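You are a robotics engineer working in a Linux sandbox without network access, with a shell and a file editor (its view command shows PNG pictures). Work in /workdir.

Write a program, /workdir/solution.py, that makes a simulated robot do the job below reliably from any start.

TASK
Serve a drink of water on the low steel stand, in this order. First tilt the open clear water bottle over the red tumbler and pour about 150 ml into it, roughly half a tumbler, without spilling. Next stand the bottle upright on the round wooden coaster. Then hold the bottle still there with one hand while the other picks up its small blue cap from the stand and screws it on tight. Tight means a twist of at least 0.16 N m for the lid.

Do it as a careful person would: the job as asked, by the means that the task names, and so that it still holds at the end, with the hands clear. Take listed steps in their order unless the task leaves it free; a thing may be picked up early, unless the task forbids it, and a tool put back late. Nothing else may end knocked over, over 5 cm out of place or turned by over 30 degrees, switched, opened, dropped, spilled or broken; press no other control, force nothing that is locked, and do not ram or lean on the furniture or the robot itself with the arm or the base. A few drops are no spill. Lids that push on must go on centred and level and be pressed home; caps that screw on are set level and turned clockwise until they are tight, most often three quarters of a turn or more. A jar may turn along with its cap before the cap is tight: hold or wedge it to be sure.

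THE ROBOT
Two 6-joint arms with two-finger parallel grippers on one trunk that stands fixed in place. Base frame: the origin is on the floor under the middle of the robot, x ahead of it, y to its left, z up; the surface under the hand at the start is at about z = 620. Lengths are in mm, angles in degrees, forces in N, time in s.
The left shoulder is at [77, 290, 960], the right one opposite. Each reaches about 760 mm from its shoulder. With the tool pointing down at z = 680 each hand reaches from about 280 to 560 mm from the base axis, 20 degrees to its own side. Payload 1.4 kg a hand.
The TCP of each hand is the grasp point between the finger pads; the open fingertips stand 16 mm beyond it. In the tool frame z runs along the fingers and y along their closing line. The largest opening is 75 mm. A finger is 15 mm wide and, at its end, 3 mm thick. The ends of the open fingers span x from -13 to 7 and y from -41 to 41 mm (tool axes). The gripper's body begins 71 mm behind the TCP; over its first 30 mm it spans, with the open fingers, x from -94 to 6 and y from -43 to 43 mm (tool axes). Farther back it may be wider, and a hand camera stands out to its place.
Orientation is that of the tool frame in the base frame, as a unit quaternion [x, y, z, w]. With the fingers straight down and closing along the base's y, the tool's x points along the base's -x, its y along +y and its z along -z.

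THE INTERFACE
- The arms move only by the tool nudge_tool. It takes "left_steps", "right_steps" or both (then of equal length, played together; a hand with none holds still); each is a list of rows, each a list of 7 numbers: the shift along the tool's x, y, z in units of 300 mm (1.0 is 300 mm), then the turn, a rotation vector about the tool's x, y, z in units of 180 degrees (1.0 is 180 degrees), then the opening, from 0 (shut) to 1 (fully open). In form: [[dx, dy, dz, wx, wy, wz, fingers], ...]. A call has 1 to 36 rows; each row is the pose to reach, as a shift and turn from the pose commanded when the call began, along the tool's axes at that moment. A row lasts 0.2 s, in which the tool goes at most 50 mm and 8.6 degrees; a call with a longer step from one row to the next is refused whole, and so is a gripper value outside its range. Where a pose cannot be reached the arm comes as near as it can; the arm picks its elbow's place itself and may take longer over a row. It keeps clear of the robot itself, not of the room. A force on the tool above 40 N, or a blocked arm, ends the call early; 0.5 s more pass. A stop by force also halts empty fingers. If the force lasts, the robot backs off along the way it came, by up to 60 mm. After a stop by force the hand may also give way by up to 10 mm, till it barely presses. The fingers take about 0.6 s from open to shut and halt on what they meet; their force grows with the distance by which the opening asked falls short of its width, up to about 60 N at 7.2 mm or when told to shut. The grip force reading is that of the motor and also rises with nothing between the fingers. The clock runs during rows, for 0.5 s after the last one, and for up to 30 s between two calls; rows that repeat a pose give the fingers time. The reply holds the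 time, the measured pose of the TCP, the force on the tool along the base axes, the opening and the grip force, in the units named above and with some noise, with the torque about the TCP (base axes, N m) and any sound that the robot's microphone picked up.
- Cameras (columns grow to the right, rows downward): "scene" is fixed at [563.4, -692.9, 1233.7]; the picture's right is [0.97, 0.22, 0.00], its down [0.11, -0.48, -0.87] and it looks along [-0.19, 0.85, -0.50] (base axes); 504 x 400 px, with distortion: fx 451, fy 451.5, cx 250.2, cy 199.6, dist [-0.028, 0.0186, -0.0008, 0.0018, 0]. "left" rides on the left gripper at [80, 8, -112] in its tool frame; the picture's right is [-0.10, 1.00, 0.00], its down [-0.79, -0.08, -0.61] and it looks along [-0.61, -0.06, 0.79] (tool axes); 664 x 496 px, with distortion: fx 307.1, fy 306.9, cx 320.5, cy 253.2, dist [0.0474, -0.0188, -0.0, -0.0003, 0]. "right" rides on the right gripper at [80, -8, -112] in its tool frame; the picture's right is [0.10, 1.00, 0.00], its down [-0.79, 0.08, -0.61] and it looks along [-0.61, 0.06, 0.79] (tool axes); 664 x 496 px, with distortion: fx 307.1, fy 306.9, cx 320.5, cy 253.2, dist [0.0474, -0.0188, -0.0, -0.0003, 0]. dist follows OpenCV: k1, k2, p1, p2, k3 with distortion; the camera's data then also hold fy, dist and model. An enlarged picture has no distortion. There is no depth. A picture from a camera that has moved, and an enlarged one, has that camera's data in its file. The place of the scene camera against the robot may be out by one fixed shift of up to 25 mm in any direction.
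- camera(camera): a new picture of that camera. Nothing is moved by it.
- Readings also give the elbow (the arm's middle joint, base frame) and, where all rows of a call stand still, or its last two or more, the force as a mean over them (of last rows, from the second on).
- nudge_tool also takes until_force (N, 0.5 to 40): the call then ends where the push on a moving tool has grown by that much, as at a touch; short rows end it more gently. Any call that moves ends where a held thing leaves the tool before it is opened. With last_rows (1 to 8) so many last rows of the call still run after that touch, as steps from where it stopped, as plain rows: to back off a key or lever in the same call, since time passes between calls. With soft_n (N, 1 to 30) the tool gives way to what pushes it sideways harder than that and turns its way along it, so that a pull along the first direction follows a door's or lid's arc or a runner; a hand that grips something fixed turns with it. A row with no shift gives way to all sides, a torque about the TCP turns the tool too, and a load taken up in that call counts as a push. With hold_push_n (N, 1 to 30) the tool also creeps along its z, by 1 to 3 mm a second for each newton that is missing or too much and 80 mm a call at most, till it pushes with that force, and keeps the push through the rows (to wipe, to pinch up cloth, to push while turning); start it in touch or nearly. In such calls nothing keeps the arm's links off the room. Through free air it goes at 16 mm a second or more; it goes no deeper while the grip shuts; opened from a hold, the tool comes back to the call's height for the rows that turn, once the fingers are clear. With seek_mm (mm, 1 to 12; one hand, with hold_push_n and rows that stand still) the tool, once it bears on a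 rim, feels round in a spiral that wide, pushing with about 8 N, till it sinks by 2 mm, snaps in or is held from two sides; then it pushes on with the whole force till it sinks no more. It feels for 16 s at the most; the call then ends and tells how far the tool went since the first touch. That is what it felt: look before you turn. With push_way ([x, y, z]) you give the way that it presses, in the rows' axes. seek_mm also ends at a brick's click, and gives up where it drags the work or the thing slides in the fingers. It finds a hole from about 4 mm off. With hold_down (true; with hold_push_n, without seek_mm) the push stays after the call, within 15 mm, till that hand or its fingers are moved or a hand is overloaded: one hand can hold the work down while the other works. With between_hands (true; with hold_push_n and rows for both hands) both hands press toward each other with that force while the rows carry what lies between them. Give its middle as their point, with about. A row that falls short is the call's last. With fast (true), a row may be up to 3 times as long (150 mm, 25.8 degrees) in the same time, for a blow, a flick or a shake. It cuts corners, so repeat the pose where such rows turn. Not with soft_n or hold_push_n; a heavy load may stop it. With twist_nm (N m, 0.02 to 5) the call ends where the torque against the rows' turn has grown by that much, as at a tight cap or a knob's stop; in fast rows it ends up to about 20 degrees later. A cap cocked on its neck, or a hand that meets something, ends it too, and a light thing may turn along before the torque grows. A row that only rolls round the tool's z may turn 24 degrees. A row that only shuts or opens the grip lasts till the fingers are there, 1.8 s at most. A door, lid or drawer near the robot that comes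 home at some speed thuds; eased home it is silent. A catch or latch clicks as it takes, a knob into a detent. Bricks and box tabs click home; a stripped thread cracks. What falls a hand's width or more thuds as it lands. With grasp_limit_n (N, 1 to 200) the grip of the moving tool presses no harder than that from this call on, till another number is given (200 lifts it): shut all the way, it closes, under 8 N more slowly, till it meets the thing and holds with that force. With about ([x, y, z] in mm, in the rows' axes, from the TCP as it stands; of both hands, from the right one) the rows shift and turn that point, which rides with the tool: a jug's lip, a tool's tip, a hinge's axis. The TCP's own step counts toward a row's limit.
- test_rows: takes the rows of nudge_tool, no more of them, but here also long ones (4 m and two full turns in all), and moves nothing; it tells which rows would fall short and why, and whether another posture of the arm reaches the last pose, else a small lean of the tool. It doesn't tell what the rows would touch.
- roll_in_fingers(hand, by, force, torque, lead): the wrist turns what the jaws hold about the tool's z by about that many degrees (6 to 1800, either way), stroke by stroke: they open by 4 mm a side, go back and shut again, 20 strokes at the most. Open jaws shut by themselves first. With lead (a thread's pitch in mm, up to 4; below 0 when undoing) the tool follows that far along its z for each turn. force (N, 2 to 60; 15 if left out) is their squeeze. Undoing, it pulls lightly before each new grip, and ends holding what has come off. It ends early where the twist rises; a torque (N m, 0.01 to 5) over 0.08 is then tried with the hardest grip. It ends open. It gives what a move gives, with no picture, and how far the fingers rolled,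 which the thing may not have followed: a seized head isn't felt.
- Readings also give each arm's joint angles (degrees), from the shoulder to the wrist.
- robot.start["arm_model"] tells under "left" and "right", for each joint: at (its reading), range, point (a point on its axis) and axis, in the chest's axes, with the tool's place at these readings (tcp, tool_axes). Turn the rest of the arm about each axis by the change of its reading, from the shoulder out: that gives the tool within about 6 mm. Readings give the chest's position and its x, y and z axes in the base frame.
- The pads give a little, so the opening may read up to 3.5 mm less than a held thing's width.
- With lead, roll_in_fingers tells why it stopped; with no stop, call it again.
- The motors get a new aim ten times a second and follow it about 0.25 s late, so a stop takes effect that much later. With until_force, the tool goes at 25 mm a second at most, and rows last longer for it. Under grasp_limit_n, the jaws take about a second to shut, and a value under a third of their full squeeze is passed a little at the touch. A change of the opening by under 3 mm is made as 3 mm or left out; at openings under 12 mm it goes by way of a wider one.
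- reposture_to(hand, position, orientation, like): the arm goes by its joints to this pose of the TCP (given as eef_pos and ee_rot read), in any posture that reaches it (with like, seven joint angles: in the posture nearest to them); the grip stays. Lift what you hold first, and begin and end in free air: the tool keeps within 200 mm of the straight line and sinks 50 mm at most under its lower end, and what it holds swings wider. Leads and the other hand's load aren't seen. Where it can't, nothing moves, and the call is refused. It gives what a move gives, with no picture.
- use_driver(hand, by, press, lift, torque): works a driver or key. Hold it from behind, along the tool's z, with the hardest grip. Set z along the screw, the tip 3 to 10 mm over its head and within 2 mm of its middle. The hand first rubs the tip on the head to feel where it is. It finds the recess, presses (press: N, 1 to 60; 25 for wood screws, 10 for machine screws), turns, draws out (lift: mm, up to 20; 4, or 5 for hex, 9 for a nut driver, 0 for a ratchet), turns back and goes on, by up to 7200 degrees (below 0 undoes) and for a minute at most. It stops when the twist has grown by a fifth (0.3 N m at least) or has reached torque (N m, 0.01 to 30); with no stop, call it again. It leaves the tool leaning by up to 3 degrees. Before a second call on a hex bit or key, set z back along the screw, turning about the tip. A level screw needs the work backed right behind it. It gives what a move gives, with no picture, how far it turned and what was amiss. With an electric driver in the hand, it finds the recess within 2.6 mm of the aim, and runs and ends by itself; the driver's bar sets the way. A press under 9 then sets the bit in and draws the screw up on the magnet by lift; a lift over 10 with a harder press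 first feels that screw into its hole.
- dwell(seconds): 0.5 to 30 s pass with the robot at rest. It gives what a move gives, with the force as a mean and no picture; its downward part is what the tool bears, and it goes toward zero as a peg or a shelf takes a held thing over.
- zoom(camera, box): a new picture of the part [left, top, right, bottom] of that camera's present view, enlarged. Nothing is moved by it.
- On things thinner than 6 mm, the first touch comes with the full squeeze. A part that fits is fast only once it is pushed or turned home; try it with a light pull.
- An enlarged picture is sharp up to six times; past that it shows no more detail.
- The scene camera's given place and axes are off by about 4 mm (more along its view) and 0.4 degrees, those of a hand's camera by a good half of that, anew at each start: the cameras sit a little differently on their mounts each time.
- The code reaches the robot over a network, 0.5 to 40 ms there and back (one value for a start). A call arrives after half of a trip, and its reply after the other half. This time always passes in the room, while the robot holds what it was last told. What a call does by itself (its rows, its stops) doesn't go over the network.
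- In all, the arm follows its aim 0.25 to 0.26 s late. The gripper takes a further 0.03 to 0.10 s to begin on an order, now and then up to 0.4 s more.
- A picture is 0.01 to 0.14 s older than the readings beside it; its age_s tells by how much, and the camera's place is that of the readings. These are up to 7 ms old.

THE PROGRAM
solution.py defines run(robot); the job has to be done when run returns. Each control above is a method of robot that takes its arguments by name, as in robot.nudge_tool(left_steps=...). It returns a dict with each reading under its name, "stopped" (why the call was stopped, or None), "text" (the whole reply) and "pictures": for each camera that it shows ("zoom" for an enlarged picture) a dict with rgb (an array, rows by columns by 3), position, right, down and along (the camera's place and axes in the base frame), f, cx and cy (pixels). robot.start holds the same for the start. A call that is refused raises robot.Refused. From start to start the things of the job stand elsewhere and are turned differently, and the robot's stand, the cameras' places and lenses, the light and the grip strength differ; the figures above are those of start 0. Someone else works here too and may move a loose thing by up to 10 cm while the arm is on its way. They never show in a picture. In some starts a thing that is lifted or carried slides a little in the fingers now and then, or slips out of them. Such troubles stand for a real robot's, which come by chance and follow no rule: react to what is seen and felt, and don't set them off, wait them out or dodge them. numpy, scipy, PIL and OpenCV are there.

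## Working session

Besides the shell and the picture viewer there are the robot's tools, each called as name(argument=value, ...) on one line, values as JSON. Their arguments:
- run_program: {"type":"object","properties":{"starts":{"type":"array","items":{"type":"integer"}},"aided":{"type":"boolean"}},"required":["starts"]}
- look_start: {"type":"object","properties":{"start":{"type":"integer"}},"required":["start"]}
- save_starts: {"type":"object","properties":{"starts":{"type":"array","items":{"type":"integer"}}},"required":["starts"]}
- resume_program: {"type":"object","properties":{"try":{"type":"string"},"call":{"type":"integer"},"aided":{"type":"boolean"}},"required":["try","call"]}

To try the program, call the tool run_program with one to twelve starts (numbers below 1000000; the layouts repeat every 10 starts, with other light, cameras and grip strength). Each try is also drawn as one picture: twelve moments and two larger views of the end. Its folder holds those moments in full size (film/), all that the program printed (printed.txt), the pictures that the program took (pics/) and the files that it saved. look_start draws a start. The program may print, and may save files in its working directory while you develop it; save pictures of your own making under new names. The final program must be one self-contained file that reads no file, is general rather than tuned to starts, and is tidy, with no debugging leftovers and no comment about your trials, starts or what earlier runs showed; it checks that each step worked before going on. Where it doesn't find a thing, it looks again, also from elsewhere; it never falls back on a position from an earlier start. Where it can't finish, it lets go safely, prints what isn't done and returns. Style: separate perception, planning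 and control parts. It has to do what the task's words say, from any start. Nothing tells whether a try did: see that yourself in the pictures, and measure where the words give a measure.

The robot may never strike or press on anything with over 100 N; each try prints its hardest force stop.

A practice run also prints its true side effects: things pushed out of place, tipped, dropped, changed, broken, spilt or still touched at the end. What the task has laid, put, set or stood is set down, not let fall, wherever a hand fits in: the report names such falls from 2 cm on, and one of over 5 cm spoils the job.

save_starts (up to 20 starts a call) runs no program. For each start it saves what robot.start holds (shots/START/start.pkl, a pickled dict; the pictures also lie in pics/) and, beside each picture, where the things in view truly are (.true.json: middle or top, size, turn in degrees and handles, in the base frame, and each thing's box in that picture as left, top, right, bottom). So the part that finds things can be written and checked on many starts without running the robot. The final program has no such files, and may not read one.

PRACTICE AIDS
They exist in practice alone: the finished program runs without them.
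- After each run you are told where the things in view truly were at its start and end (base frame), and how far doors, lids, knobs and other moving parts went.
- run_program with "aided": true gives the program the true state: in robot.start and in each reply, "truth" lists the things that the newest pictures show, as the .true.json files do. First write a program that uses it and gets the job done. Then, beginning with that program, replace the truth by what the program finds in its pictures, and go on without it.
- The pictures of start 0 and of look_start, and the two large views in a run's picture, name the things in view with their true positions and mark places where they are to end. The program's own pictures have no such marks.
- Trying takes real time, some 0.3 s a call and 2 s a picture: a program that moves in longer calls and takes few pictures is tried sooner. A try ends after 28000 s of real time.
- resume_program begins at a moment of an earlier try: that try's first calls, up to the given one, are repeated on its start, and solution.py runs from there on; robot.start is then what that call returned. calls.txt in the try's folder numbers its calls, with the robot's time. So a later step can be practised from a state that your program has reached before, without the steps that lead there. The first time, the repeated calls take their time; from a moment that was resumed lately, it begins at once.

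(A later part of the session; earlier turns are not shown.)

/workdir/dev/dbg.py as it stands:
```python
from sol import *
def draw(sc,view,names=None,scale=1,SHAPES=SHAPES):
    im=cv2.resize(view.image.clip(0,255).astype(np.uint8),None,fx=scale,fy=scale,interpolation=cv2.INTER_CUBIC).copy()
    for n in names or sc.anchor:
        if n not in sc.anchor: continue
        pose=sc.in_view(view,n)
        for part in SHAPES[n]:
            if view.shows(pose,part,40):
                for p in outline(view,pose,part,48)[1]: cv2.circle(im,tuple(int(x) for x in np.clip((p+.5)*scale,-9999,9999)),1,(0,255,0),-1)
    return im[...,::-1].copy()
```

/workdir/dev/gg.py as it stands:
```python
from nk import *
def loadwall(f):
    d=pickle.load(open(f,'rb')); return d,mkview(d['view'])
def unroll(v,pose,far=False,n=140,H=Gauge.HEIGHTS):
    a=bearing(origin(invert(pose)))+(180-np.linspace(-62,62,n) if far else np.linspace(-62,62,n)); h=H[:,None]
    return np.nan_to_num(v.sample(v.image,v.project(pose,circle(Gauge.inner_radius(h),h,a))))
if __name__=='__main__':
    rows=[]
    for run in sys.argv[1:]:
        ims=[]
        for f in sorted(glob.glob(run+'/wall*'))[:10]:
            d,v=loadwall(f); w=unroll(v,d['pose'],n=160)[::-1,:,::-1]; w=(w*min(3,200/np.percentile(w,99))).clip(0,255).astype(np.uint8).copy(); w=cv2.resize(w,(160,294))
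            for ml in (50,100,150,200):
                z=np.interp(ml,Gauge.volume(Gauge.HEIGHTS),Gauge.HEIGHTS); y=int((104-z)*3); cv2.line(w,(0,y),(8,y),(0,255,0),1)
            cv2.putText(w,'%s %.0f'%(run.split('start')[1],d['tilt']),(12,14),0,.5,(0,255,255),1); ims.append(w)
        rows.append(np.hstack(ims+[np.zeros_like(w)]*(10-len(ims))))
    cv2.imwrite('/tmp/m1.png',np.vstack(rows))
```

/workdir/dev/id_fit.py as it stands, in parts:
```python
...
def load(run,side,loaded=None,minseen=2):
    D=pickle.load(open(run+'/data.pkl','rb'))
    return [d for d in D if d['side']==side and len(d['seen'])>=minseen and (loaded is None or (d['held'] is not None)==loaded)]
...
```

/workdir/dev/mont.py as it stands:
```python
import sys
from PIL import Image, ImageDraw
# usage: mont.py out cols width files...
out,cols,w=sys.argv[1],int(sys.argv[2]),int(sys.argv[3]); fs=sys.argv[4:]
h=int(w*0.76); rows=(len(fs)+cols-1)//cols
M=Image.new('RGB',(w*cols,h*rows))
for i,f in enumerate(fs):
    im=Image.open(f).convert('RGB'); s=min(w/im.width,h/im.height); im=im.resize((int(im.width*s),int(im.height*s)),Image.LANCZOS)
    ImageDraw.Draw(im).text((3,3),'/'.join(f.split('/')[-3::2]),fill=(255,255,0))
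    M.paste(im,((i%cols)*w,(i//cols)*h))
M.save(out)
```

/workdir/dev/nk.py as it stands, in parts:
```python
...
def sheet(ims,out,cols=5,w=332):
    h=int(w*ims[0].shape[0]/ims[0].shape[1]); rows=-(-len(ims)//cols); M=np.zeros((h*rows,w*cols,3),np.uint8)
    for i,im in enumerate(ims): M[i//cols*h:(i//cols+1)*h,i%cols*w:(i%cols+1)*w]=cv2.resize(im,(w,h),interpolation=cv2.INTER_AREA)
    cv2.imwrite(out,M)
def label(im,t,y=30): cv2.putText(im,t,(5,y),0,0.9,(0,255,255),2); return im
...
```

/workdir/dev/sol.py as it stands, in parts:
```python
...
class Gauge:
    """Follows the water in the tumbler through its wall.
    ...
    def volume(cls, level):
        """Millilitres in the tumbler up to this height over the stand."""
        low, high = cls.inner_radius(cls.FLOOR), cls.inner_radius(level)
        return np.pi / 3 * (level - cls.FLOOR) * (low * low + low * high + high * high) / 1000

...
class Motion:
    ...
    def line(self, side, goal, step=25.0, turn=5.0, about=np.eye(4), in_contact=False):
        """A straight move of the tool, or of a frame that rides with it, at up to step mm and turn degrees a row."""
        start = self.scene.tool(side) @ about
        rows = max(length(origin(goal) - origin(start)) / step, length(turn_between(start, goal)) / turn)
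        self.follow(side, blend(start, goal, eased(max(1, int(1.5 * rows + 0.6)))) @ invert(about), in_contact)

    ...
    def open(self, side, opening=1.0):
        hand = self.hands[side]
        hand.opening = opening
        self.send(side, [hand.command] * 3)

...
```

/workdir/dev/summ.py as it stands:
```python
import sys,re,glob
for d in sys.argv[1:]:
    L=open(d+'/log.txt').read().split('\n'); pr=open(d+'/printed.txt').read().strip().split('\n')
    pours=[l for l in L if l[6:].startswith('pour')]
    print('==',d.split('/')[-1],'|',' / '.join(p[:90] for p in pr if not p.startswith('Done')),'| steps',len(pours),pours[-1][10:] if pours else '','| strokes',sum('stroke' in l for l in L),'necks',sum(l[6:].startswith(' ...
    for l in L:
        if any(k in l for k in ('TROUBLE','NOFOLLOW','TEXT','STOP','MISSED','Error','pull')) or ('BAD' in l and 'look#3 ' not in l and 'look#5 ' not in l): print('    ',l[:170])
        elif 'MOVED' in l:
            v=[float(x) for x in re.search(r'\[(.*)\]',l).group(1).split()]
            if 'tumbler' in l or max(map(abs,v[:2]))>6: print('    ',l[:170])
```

```bash
cd /workdir; python3 dev/summ.py runs/037_*
```

```text
== 037_start21 | The tumbler holds about 148 ml. | steps 15  82.64 82.77 149.00 | strokes 5 necks 7   268 END
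        26   look#30 l bot[ 6 -7  5]1/0 miss: [2.3 0.  1. ] [0.1 0. ] BAD
== 037_start22 | Trying again: the left arm was stopped: stopped in row 5 (left hand): the held thing left  / The tumbler holds about 147 ml. | steps 14  82.14 81.98 144.00 | strokes 5 necks 7   303 END
        24 STOP nudge_tool stopped in row 5 (left hand): the held thing left the tool; the commanded pose is now the measured one | time_s: 24.4 left_eef_pos: [630.0, 302.4, 8
        24 TROUBLE the left arm was stopped: stopped in row 5 (left hand): the held thing left the tool; the commanded pose is now the measured one
== 037_start23 | The tumbler holds about 152 ml. | steps 14  82.10 82.34 154.00 | strokes 5 necks 7   269 END
         9   look#7 l coa[7 1 0] tum[13 -1  0] bot[5 0 1] cap[ 9 -1  0] miss: [-1.  -0.8 -3.4] [0. 0.] BAD
        13   look#12 l coa[ 6 -2  0] tum[11 -1  0] bot[3 1 1] cap[ 7 -2  0] miss: [-0.4 -1.  -3.2] [-0.  0.] BAD
        92   look#125 l bot[2 9 1]71/71 miss:tum [-0.1 -1.1 -3.7] [ 0.3 -0. ] BAD
== 037_start24 | The tumbler holds about 152 ml. | steps 17  83.40 83.44 152.00 | strokes 5 necks 7   275 END
== 037_start25 | The tumbler holds about 159 ml. | steps 15  82.55 82.44 153.00 | strokes 5 necks 7   302 END
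== 037_start26 | The tumbler holds about 159 ml. | steps 16  83.00 83.00 153.00 | strokes 5 necks 7   282 END
== 037_start27 | The tumbler holds about 153 ml. | steps 15  82.69 83.25 151.00 | strokes 5 necks 7   268 END
         7   look#6 l coa[ 4 -4  0] tum[ 8 -6 -1] bot[ 4 -2  1] cap[ 3 -4  0] miss: [-1.   0.3  0.3] [-0.1 -0. ] BAD
        66   look#81 r tum[12  8 -1] miss:coa,bot,cap [ 1.7 -2.5 -0.4] [-0.1  0.2] BAD
        69   look#85 l tum[11  3 -1] bot[4 4 5]78/78 miss: [-0.2 -0.   0.5] [-0.1  0.2] BAD
        69   look#86 r tum[11  5 -1] miss:coa,bot,cap [ 1.7 -2.4 -0.3] [-0.   0.2] BAD
        72   look#90 l tum[12  2 -1] bot[4 3 6]78/78 miss: [-0.2 -0.   0.4] [-0.2  0.2] BAD
        72   look#91 r tum[16  8 -1] miss:coa,bot,cap [ 1.7 -2.4 -0.3] [-0.1  0.2] BAD
        75   look#95 l tum[13  4 -1] bot[4 5 7]79/79 miss: [-0.2 -0.   0.4] [-0.2  0.2] BAD
        75   look#96 r tum[14  6 -1] miss:coa,bot,cap [ 1.7 -2.4 -0.3] [-0.   0.2] BAD
        78   look#100 l tum[15  2 -1] bot[4 3 9]80/80 miss: [-0.2 -0.1  0.4] [-0.3  0.2] BAD
        78   look#101 r tum[14  4 -1] miss:coa,bot,cap [ 1.7 -2.3 -0.2] [-0.   0.3] BAD
        81   look#105 l tum[16  2 -1] bot[4 1 9]81/81 miss: [-0.2 -0.1  0.4] [-0.3  0.2] BAD
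        81   look#106 r tum[22 11 -1] miss:coa,bot,cap [ 1.6 -2.3 -0.1] [-0.2  0.3] BAD
        83   look#110 l tum[18  5 -1] bot[ 6  6 11]81/81 miss: [-0.2 -0.1  0.4] [-0.4  0.1] BAD
        83   look#111 r tum[17  5 -1] miss:coa,bot,cap [ 1.6 -2.2 -0.1] [-0.1  0.3] BAD
        86   look#115 l bot[ 4  2 11]83/82 miss:tum [-0.2 -0.1  0.4] [-0.3  0.1] BAD
        86   look#116 r tum[22  9 -1] miss:coa,bot,cap [ 1.6 -2.2 -0.1] [-0.2  0.3] BAD
        89   look#120 l tum[15  4 -1] bot[5 5 9]82/82 miss: [-0.2 -0.1  0.3] [-0.3  0.1] BAD
        89   look#121 r tum[13  3 -1] miss:coa,bot,cap [ 1.6 -2.2 -0. ] [0.  0.2] BAD
        96   look#128 l tum[11  0 -1] bot[3 0 6]71/71 miss: [-0.2 -0.2  0.3] [-0.   0.2] BAD
== 037_start28 | The tumbler holds about 152 ml. | steps 14  81.96 81.89 148.00 | strokes 5 necks 7   282 END
== 037_start29 | The tumbler holds about 143 ml. | steps 31  82.45 82.64 170.00 | strokes 5 necks 8   348 END
        11   look#10 l coa[1 2 0] tum[-6  9 -1] bot[-3  6  1] cap[4 0 0] miss: [-0.  -0.7 -0.2] [-0.1 -0.1] BAD
       146   look#210 l tum[-1 -3 -1] bot[-4 -5  6]72/71 miss: [ 0.8 -1.3 -1.4] [0.1 0.1] BAD
       229 pull [ 0.4 -0.5 14.3]
== 037_start30 | The tumbler holds about 147 ml. | steps 15  82.69 82.93 145.00 | strokes 5 necks 8   291 END
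       175 pull [ 0.4 -0.9 15.4]
```

```bash
cd /workdir; grep -h " pour " runs/037_start29/log.txt | cut -c1-40 | tr '\n' ';'; echo; grep -h "plan pour\|plan watch the t" runs/037_start2[79]/log.txt; cd dev; cat > gv2.py <<'E'
from gg import *
rows=[]
for run in sys.argv[1:]:
    ims=[]; p0=None
    am=[l.split()[-1] for l in open(run+'/log.txt') if l[6:].startswith('pour')]
    for i,f in enumerate(sorted(glob.glob(run+'/wall*'))):
        d,v=loadwall(f); p0=d['pose'] if p0 is None else p0
        w=unroll(v,p0,n=80,H=np.arange(6,104,.25))[::-1,:,::-1]; w=cv2.resize(w,(56,196)); w=w[...,2]; w=((w/np.median(w)-1)*500+128).clip(0,255).astype(np.uint8); w=cv2.cvtColor(w,cv2.COLOR_GRAY2BGR)
        for ml in (50,100,150,200):
            z=np.interp(ml,Gauge.volume(Gauge.HEIGHTS),Gauge.HEIGHTS); y=int((104-z)*2); cv2.line(w,(0,y),(6,y),(0,255,0),1)
        cv2.putText(w,'%.1f'%d['tilt'],(10,14),0,.4,(0,255,255),1); ims.append(w)
    cv2.putText(ims[0],run.split('start')[1],(10,44),0,.6,(0,0,255),2)
    rows.append(ims)
n=max(map(len,rows))
cv2.imwrite('/tmp/m1.png',np.vstack([np.hstack(r+[np.zeros_like(r[0])]*(n-len(r))) for r in rows]))
E
python3 gv2.py ../runs/037_start{29,27,21,25}
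```

```text
   23 plan pour [920] tum17;   48 pour 66.05 65.96 0.00;   52 pour 69.64 69.34 2.00;   56 pour 72.08 72.06 3.00;   59 pour 73.91 73.80 20.00;   62 pour 75.37 75.19 25.00;   65 pour 76.56 76.82 39.00;   68 pour 77.56 77.35 60.00;   71 pour 78.41 78.26 74.00;   74 pour 79.15 79.17 88.00;   77 pour 79.81 79.96 102.00;   80 pour 80.43 80.79 115.00;   82 pour 81.02 80.94 122.00;   85 pour 81.59 81.10 128.00;   88 pour 82.14 82.59 142.00;   91 pour 82.51 82.85 141.00;   94 pour 82.91 82.95 144.00;  102 pour 72.55 71.85 141.00;  105 pour 73.88 74.18 140.00;  108 pour 75.12 75.26 140.00;  110 pour 76.17 76.07 140.00;  113 pour 77.06 76.98 140.00;  116 pour 77.84 77.80 140.00;  119 pour 78.53 78.39 140.00;  122 pour 79.14 79.15 140.00;  124 pour 79.69 79.71 140.00;  127 pour 80.21 80.14 140.00;  130 pour 80.71 80.91 140.00;  133 pour 81.19 81.30 141.00;  136 pour 81.62 81.78 141.00;  139 pour 82.04 82.02 141.00;  142 pour 82.45 82.64 170.00;
   27 plan pour [918] tum17
   27 plan watch the tumbler [94] 
   23 plan pour [920] tum17
   23 plan watch the tumbler [142] 
```

View /tmp/m1.png

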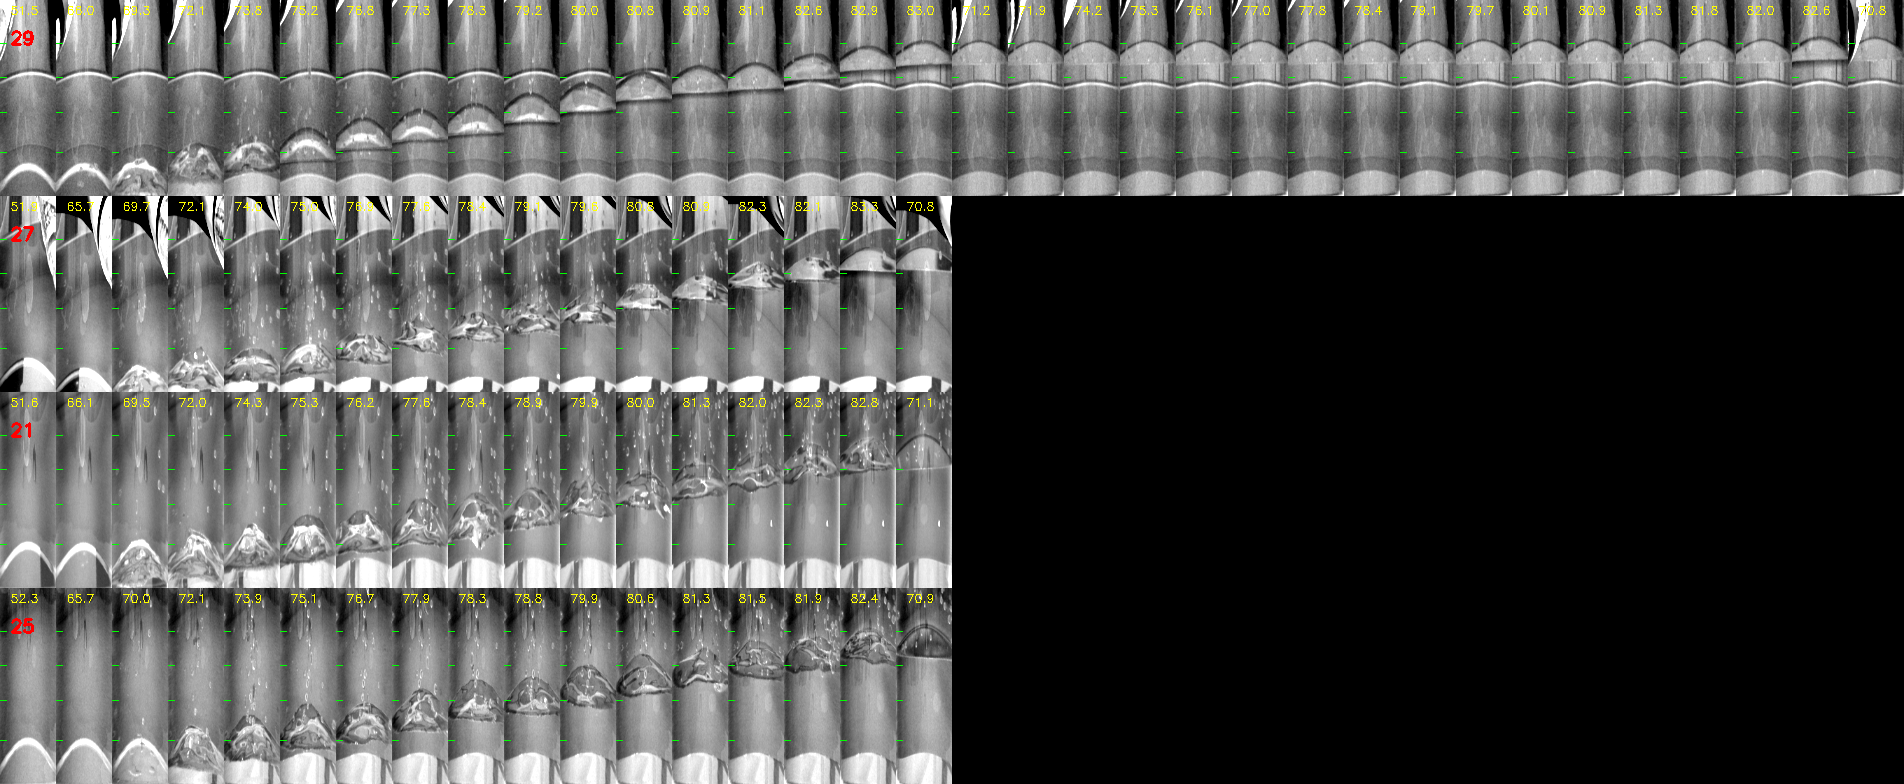

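```bash
cd /workdir/dev; python3 rp.py ../runs/037_start27/look_{048,081,105,106}.pkl ../runs/037_start29/look_{100,101}.pkl 2>&1 | cut -c1-250; ls ../runs/037_start27/look* ../runs/037_start29/look* | xargs -n1 basename | tr '\n' ' ' | sed 's/look_//g; s/.pkl//g'
```

```text
../runs/037_start27/look_048.pkl {'bottle': array([3.6, 3.4, 3.4]), 'tumbler': array([ 8.1,  2.1, -0.5])} {'bottle': array([2.1, 1.7, 1.7, 0.5, 0.9]), 'tumbler': array([5. , 5.4, 0.2, 0.1, 0.1])}
../runs/037_start27/look_081.pkl {'tumbler': array([12.3,  8. , -0.6])} {'tumbler': array([6. , 6.4, 0.2, 0.1, 0.1])}
../runs/037_start27/look_105.pkl {'bottle': array([4.2, 1.2, 9.4]), 'tumbler': array([16. ,  1.9, -0.6])} {'bottle': array([2.2, 1.7, 1.5, 0.5, 0.9]), 'tumbler': array([4.7, 5.3, 0.2, 0.1, 0.1])}
../runs/037_start27/look_106.pkl {'tumbler': array([22.4, 10.6, -0.6])} {'tumbler': array([6.5, 6.7, 0.2, 0.1, 0.1])}
../runs/037_start29/look_100.pkl {'tumbler': array([-2.8,  0.3, -0.7])} {'tumbler': array([5.1, 5.4, 0.2, 0.1, 0.1])}
Traceback (most recent call last):
  File "/workdir/dev/rp.py", line 32, in <module>
    d,sc,rob,seen,err=replay(f); print(f,err,{n:np.sqrt(np.diag(sc.cov)[sc.slot[n]]) for n in seen})
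                      ~~~~~~^^^
  File "/workdir/dev/rp.py", line 26, in replay
    d=pickle.load(open(f,'rb')); sc=scene_of(d); rob=Rob(d); ey=Eyes(rob,sc); seen=ey.look(d['side'],*d['a'],**d['k'])
                  ~~~~^^^^^^^^
FileNotFoundError: [Errno 2] No such file or directory: '../runs/037_start29/look_101.pkl'
003 006 011 017 023 027 031 033 036 038 040 042 046 048 050 055 056 060 061 065 066 070 071 075 076 080 081 085 086 090 091 095 096 100 101 105 106 110 111 115 116 120 121 128 129 134 136 139 141 143 151 152 163 168 180 003 005 010 014 019 022 026 028 031 033 037 039 043 045 049 054 055 059 060 064 065 069 070 074 075 079 080 084 085 089 090 094 095 099 100 104 105 109 110 114 115 119 120 124 125 132 133 137 138 142 143 147 148 152 153 157 158 162 163 167 168 172 173 177 178 182 183 187 188 192 193 197 198 202 203 210 211 216 218 222 225 229 237 238 249 253 265 279 
```

```bash
cd /workdir/dev; python3 rp.py ../runs/037_start27/look_{046,105,106}.pkl ../runs/037_start29/look_{099,100}.pkl ../runs/037_start29/look_049.pkl >/dev/null
```

```text
(no output)
```

View /tmp/m1.png

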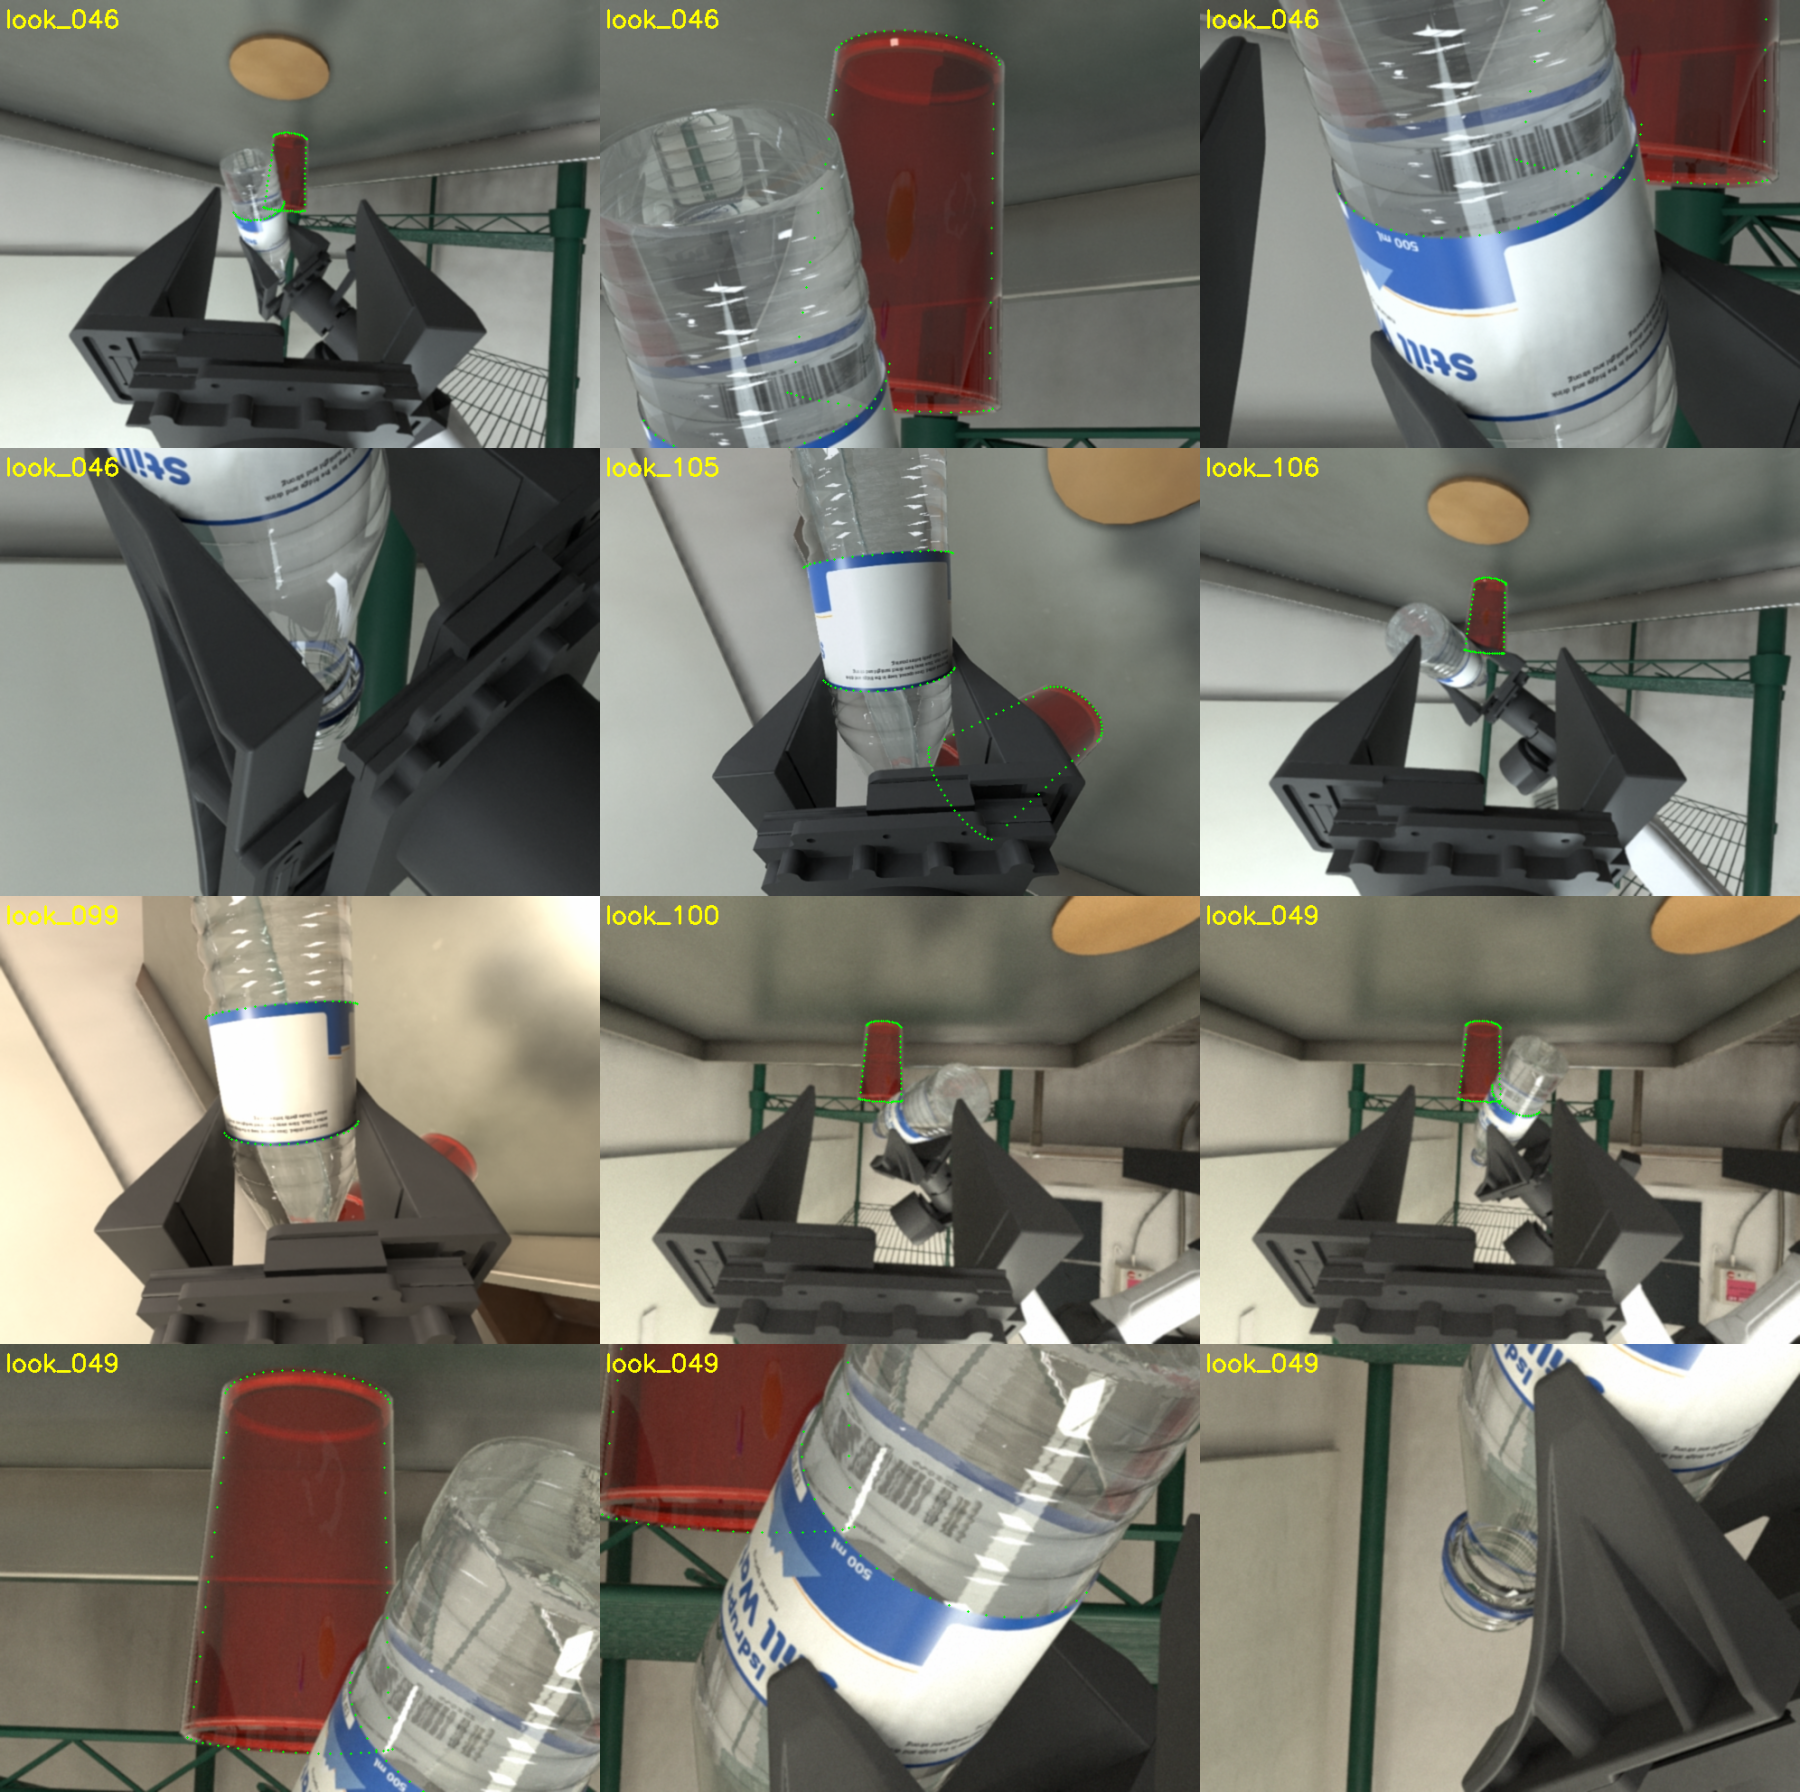

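```bash
cd /workdir/dev; python3 - <<'E'
from rp import *
d=pickle.load(open('../runs/037_start29/look_099.pkl','rb')); print(d['truth']['bottle'])
E
python3 mont.py /tmp/m1.png 3 600 $(ls ../runs/037_start29/film/0[234]*) $(ls ../runs/037_start27/film/0[234]*)
```

```text
{'name': 'water bottle', 'centre': [594.0, 120.0, 766.0], 'size': [64.0, 64.0, 213.0], 'yaw': 33.0, 'tilt': 81, 'foot_top_z': [715.0, 817.0]}
```

View /tmp/m1.png

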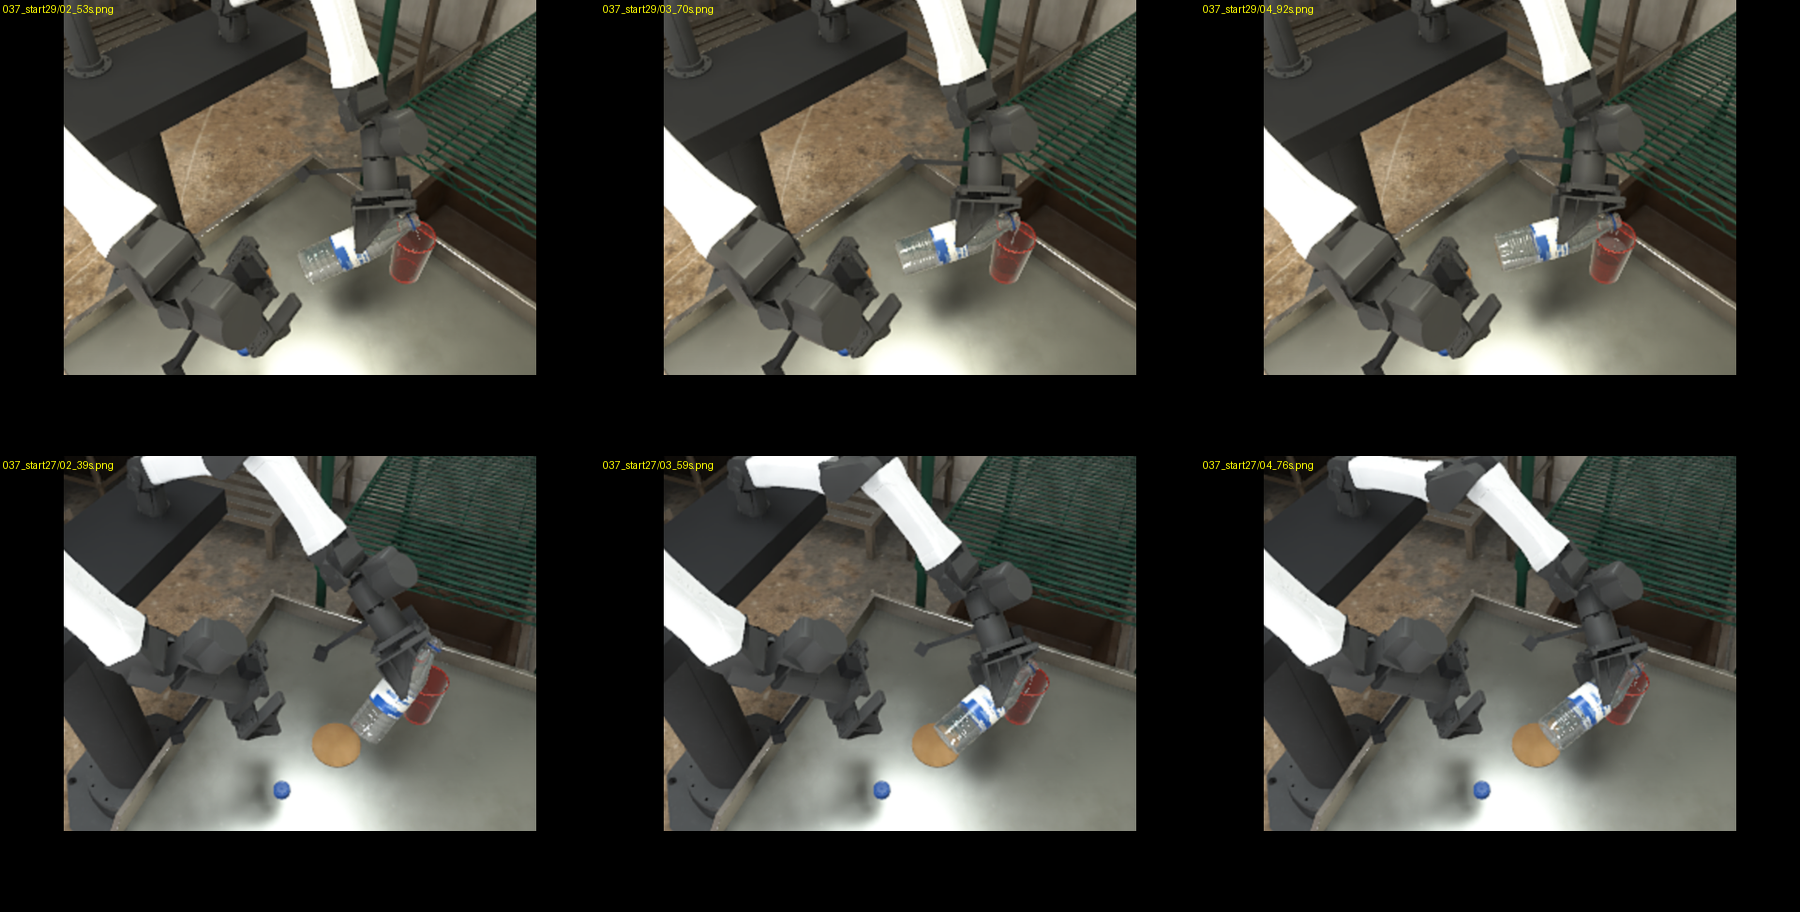

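```bash
cd /workdir/dev; python3 - <<'E'
from nk import *
ims=[]
for s in (21,22,23,24,25,26,27,28,29,30):
    fs=sorted(glob.glob('../runs/037_start%d/wall*'%s))
    for i in (7,13):
        d=pickle.load(open(fs[i],'rb')); ims.append(label(d['view']['rgb'][:,150:514,::-1].copy(),'%d %.0f'%(s,d['tilt'])))
sheet(ims,'/tmp/m1.png',7,270)
E
```

```text
(no output)
```

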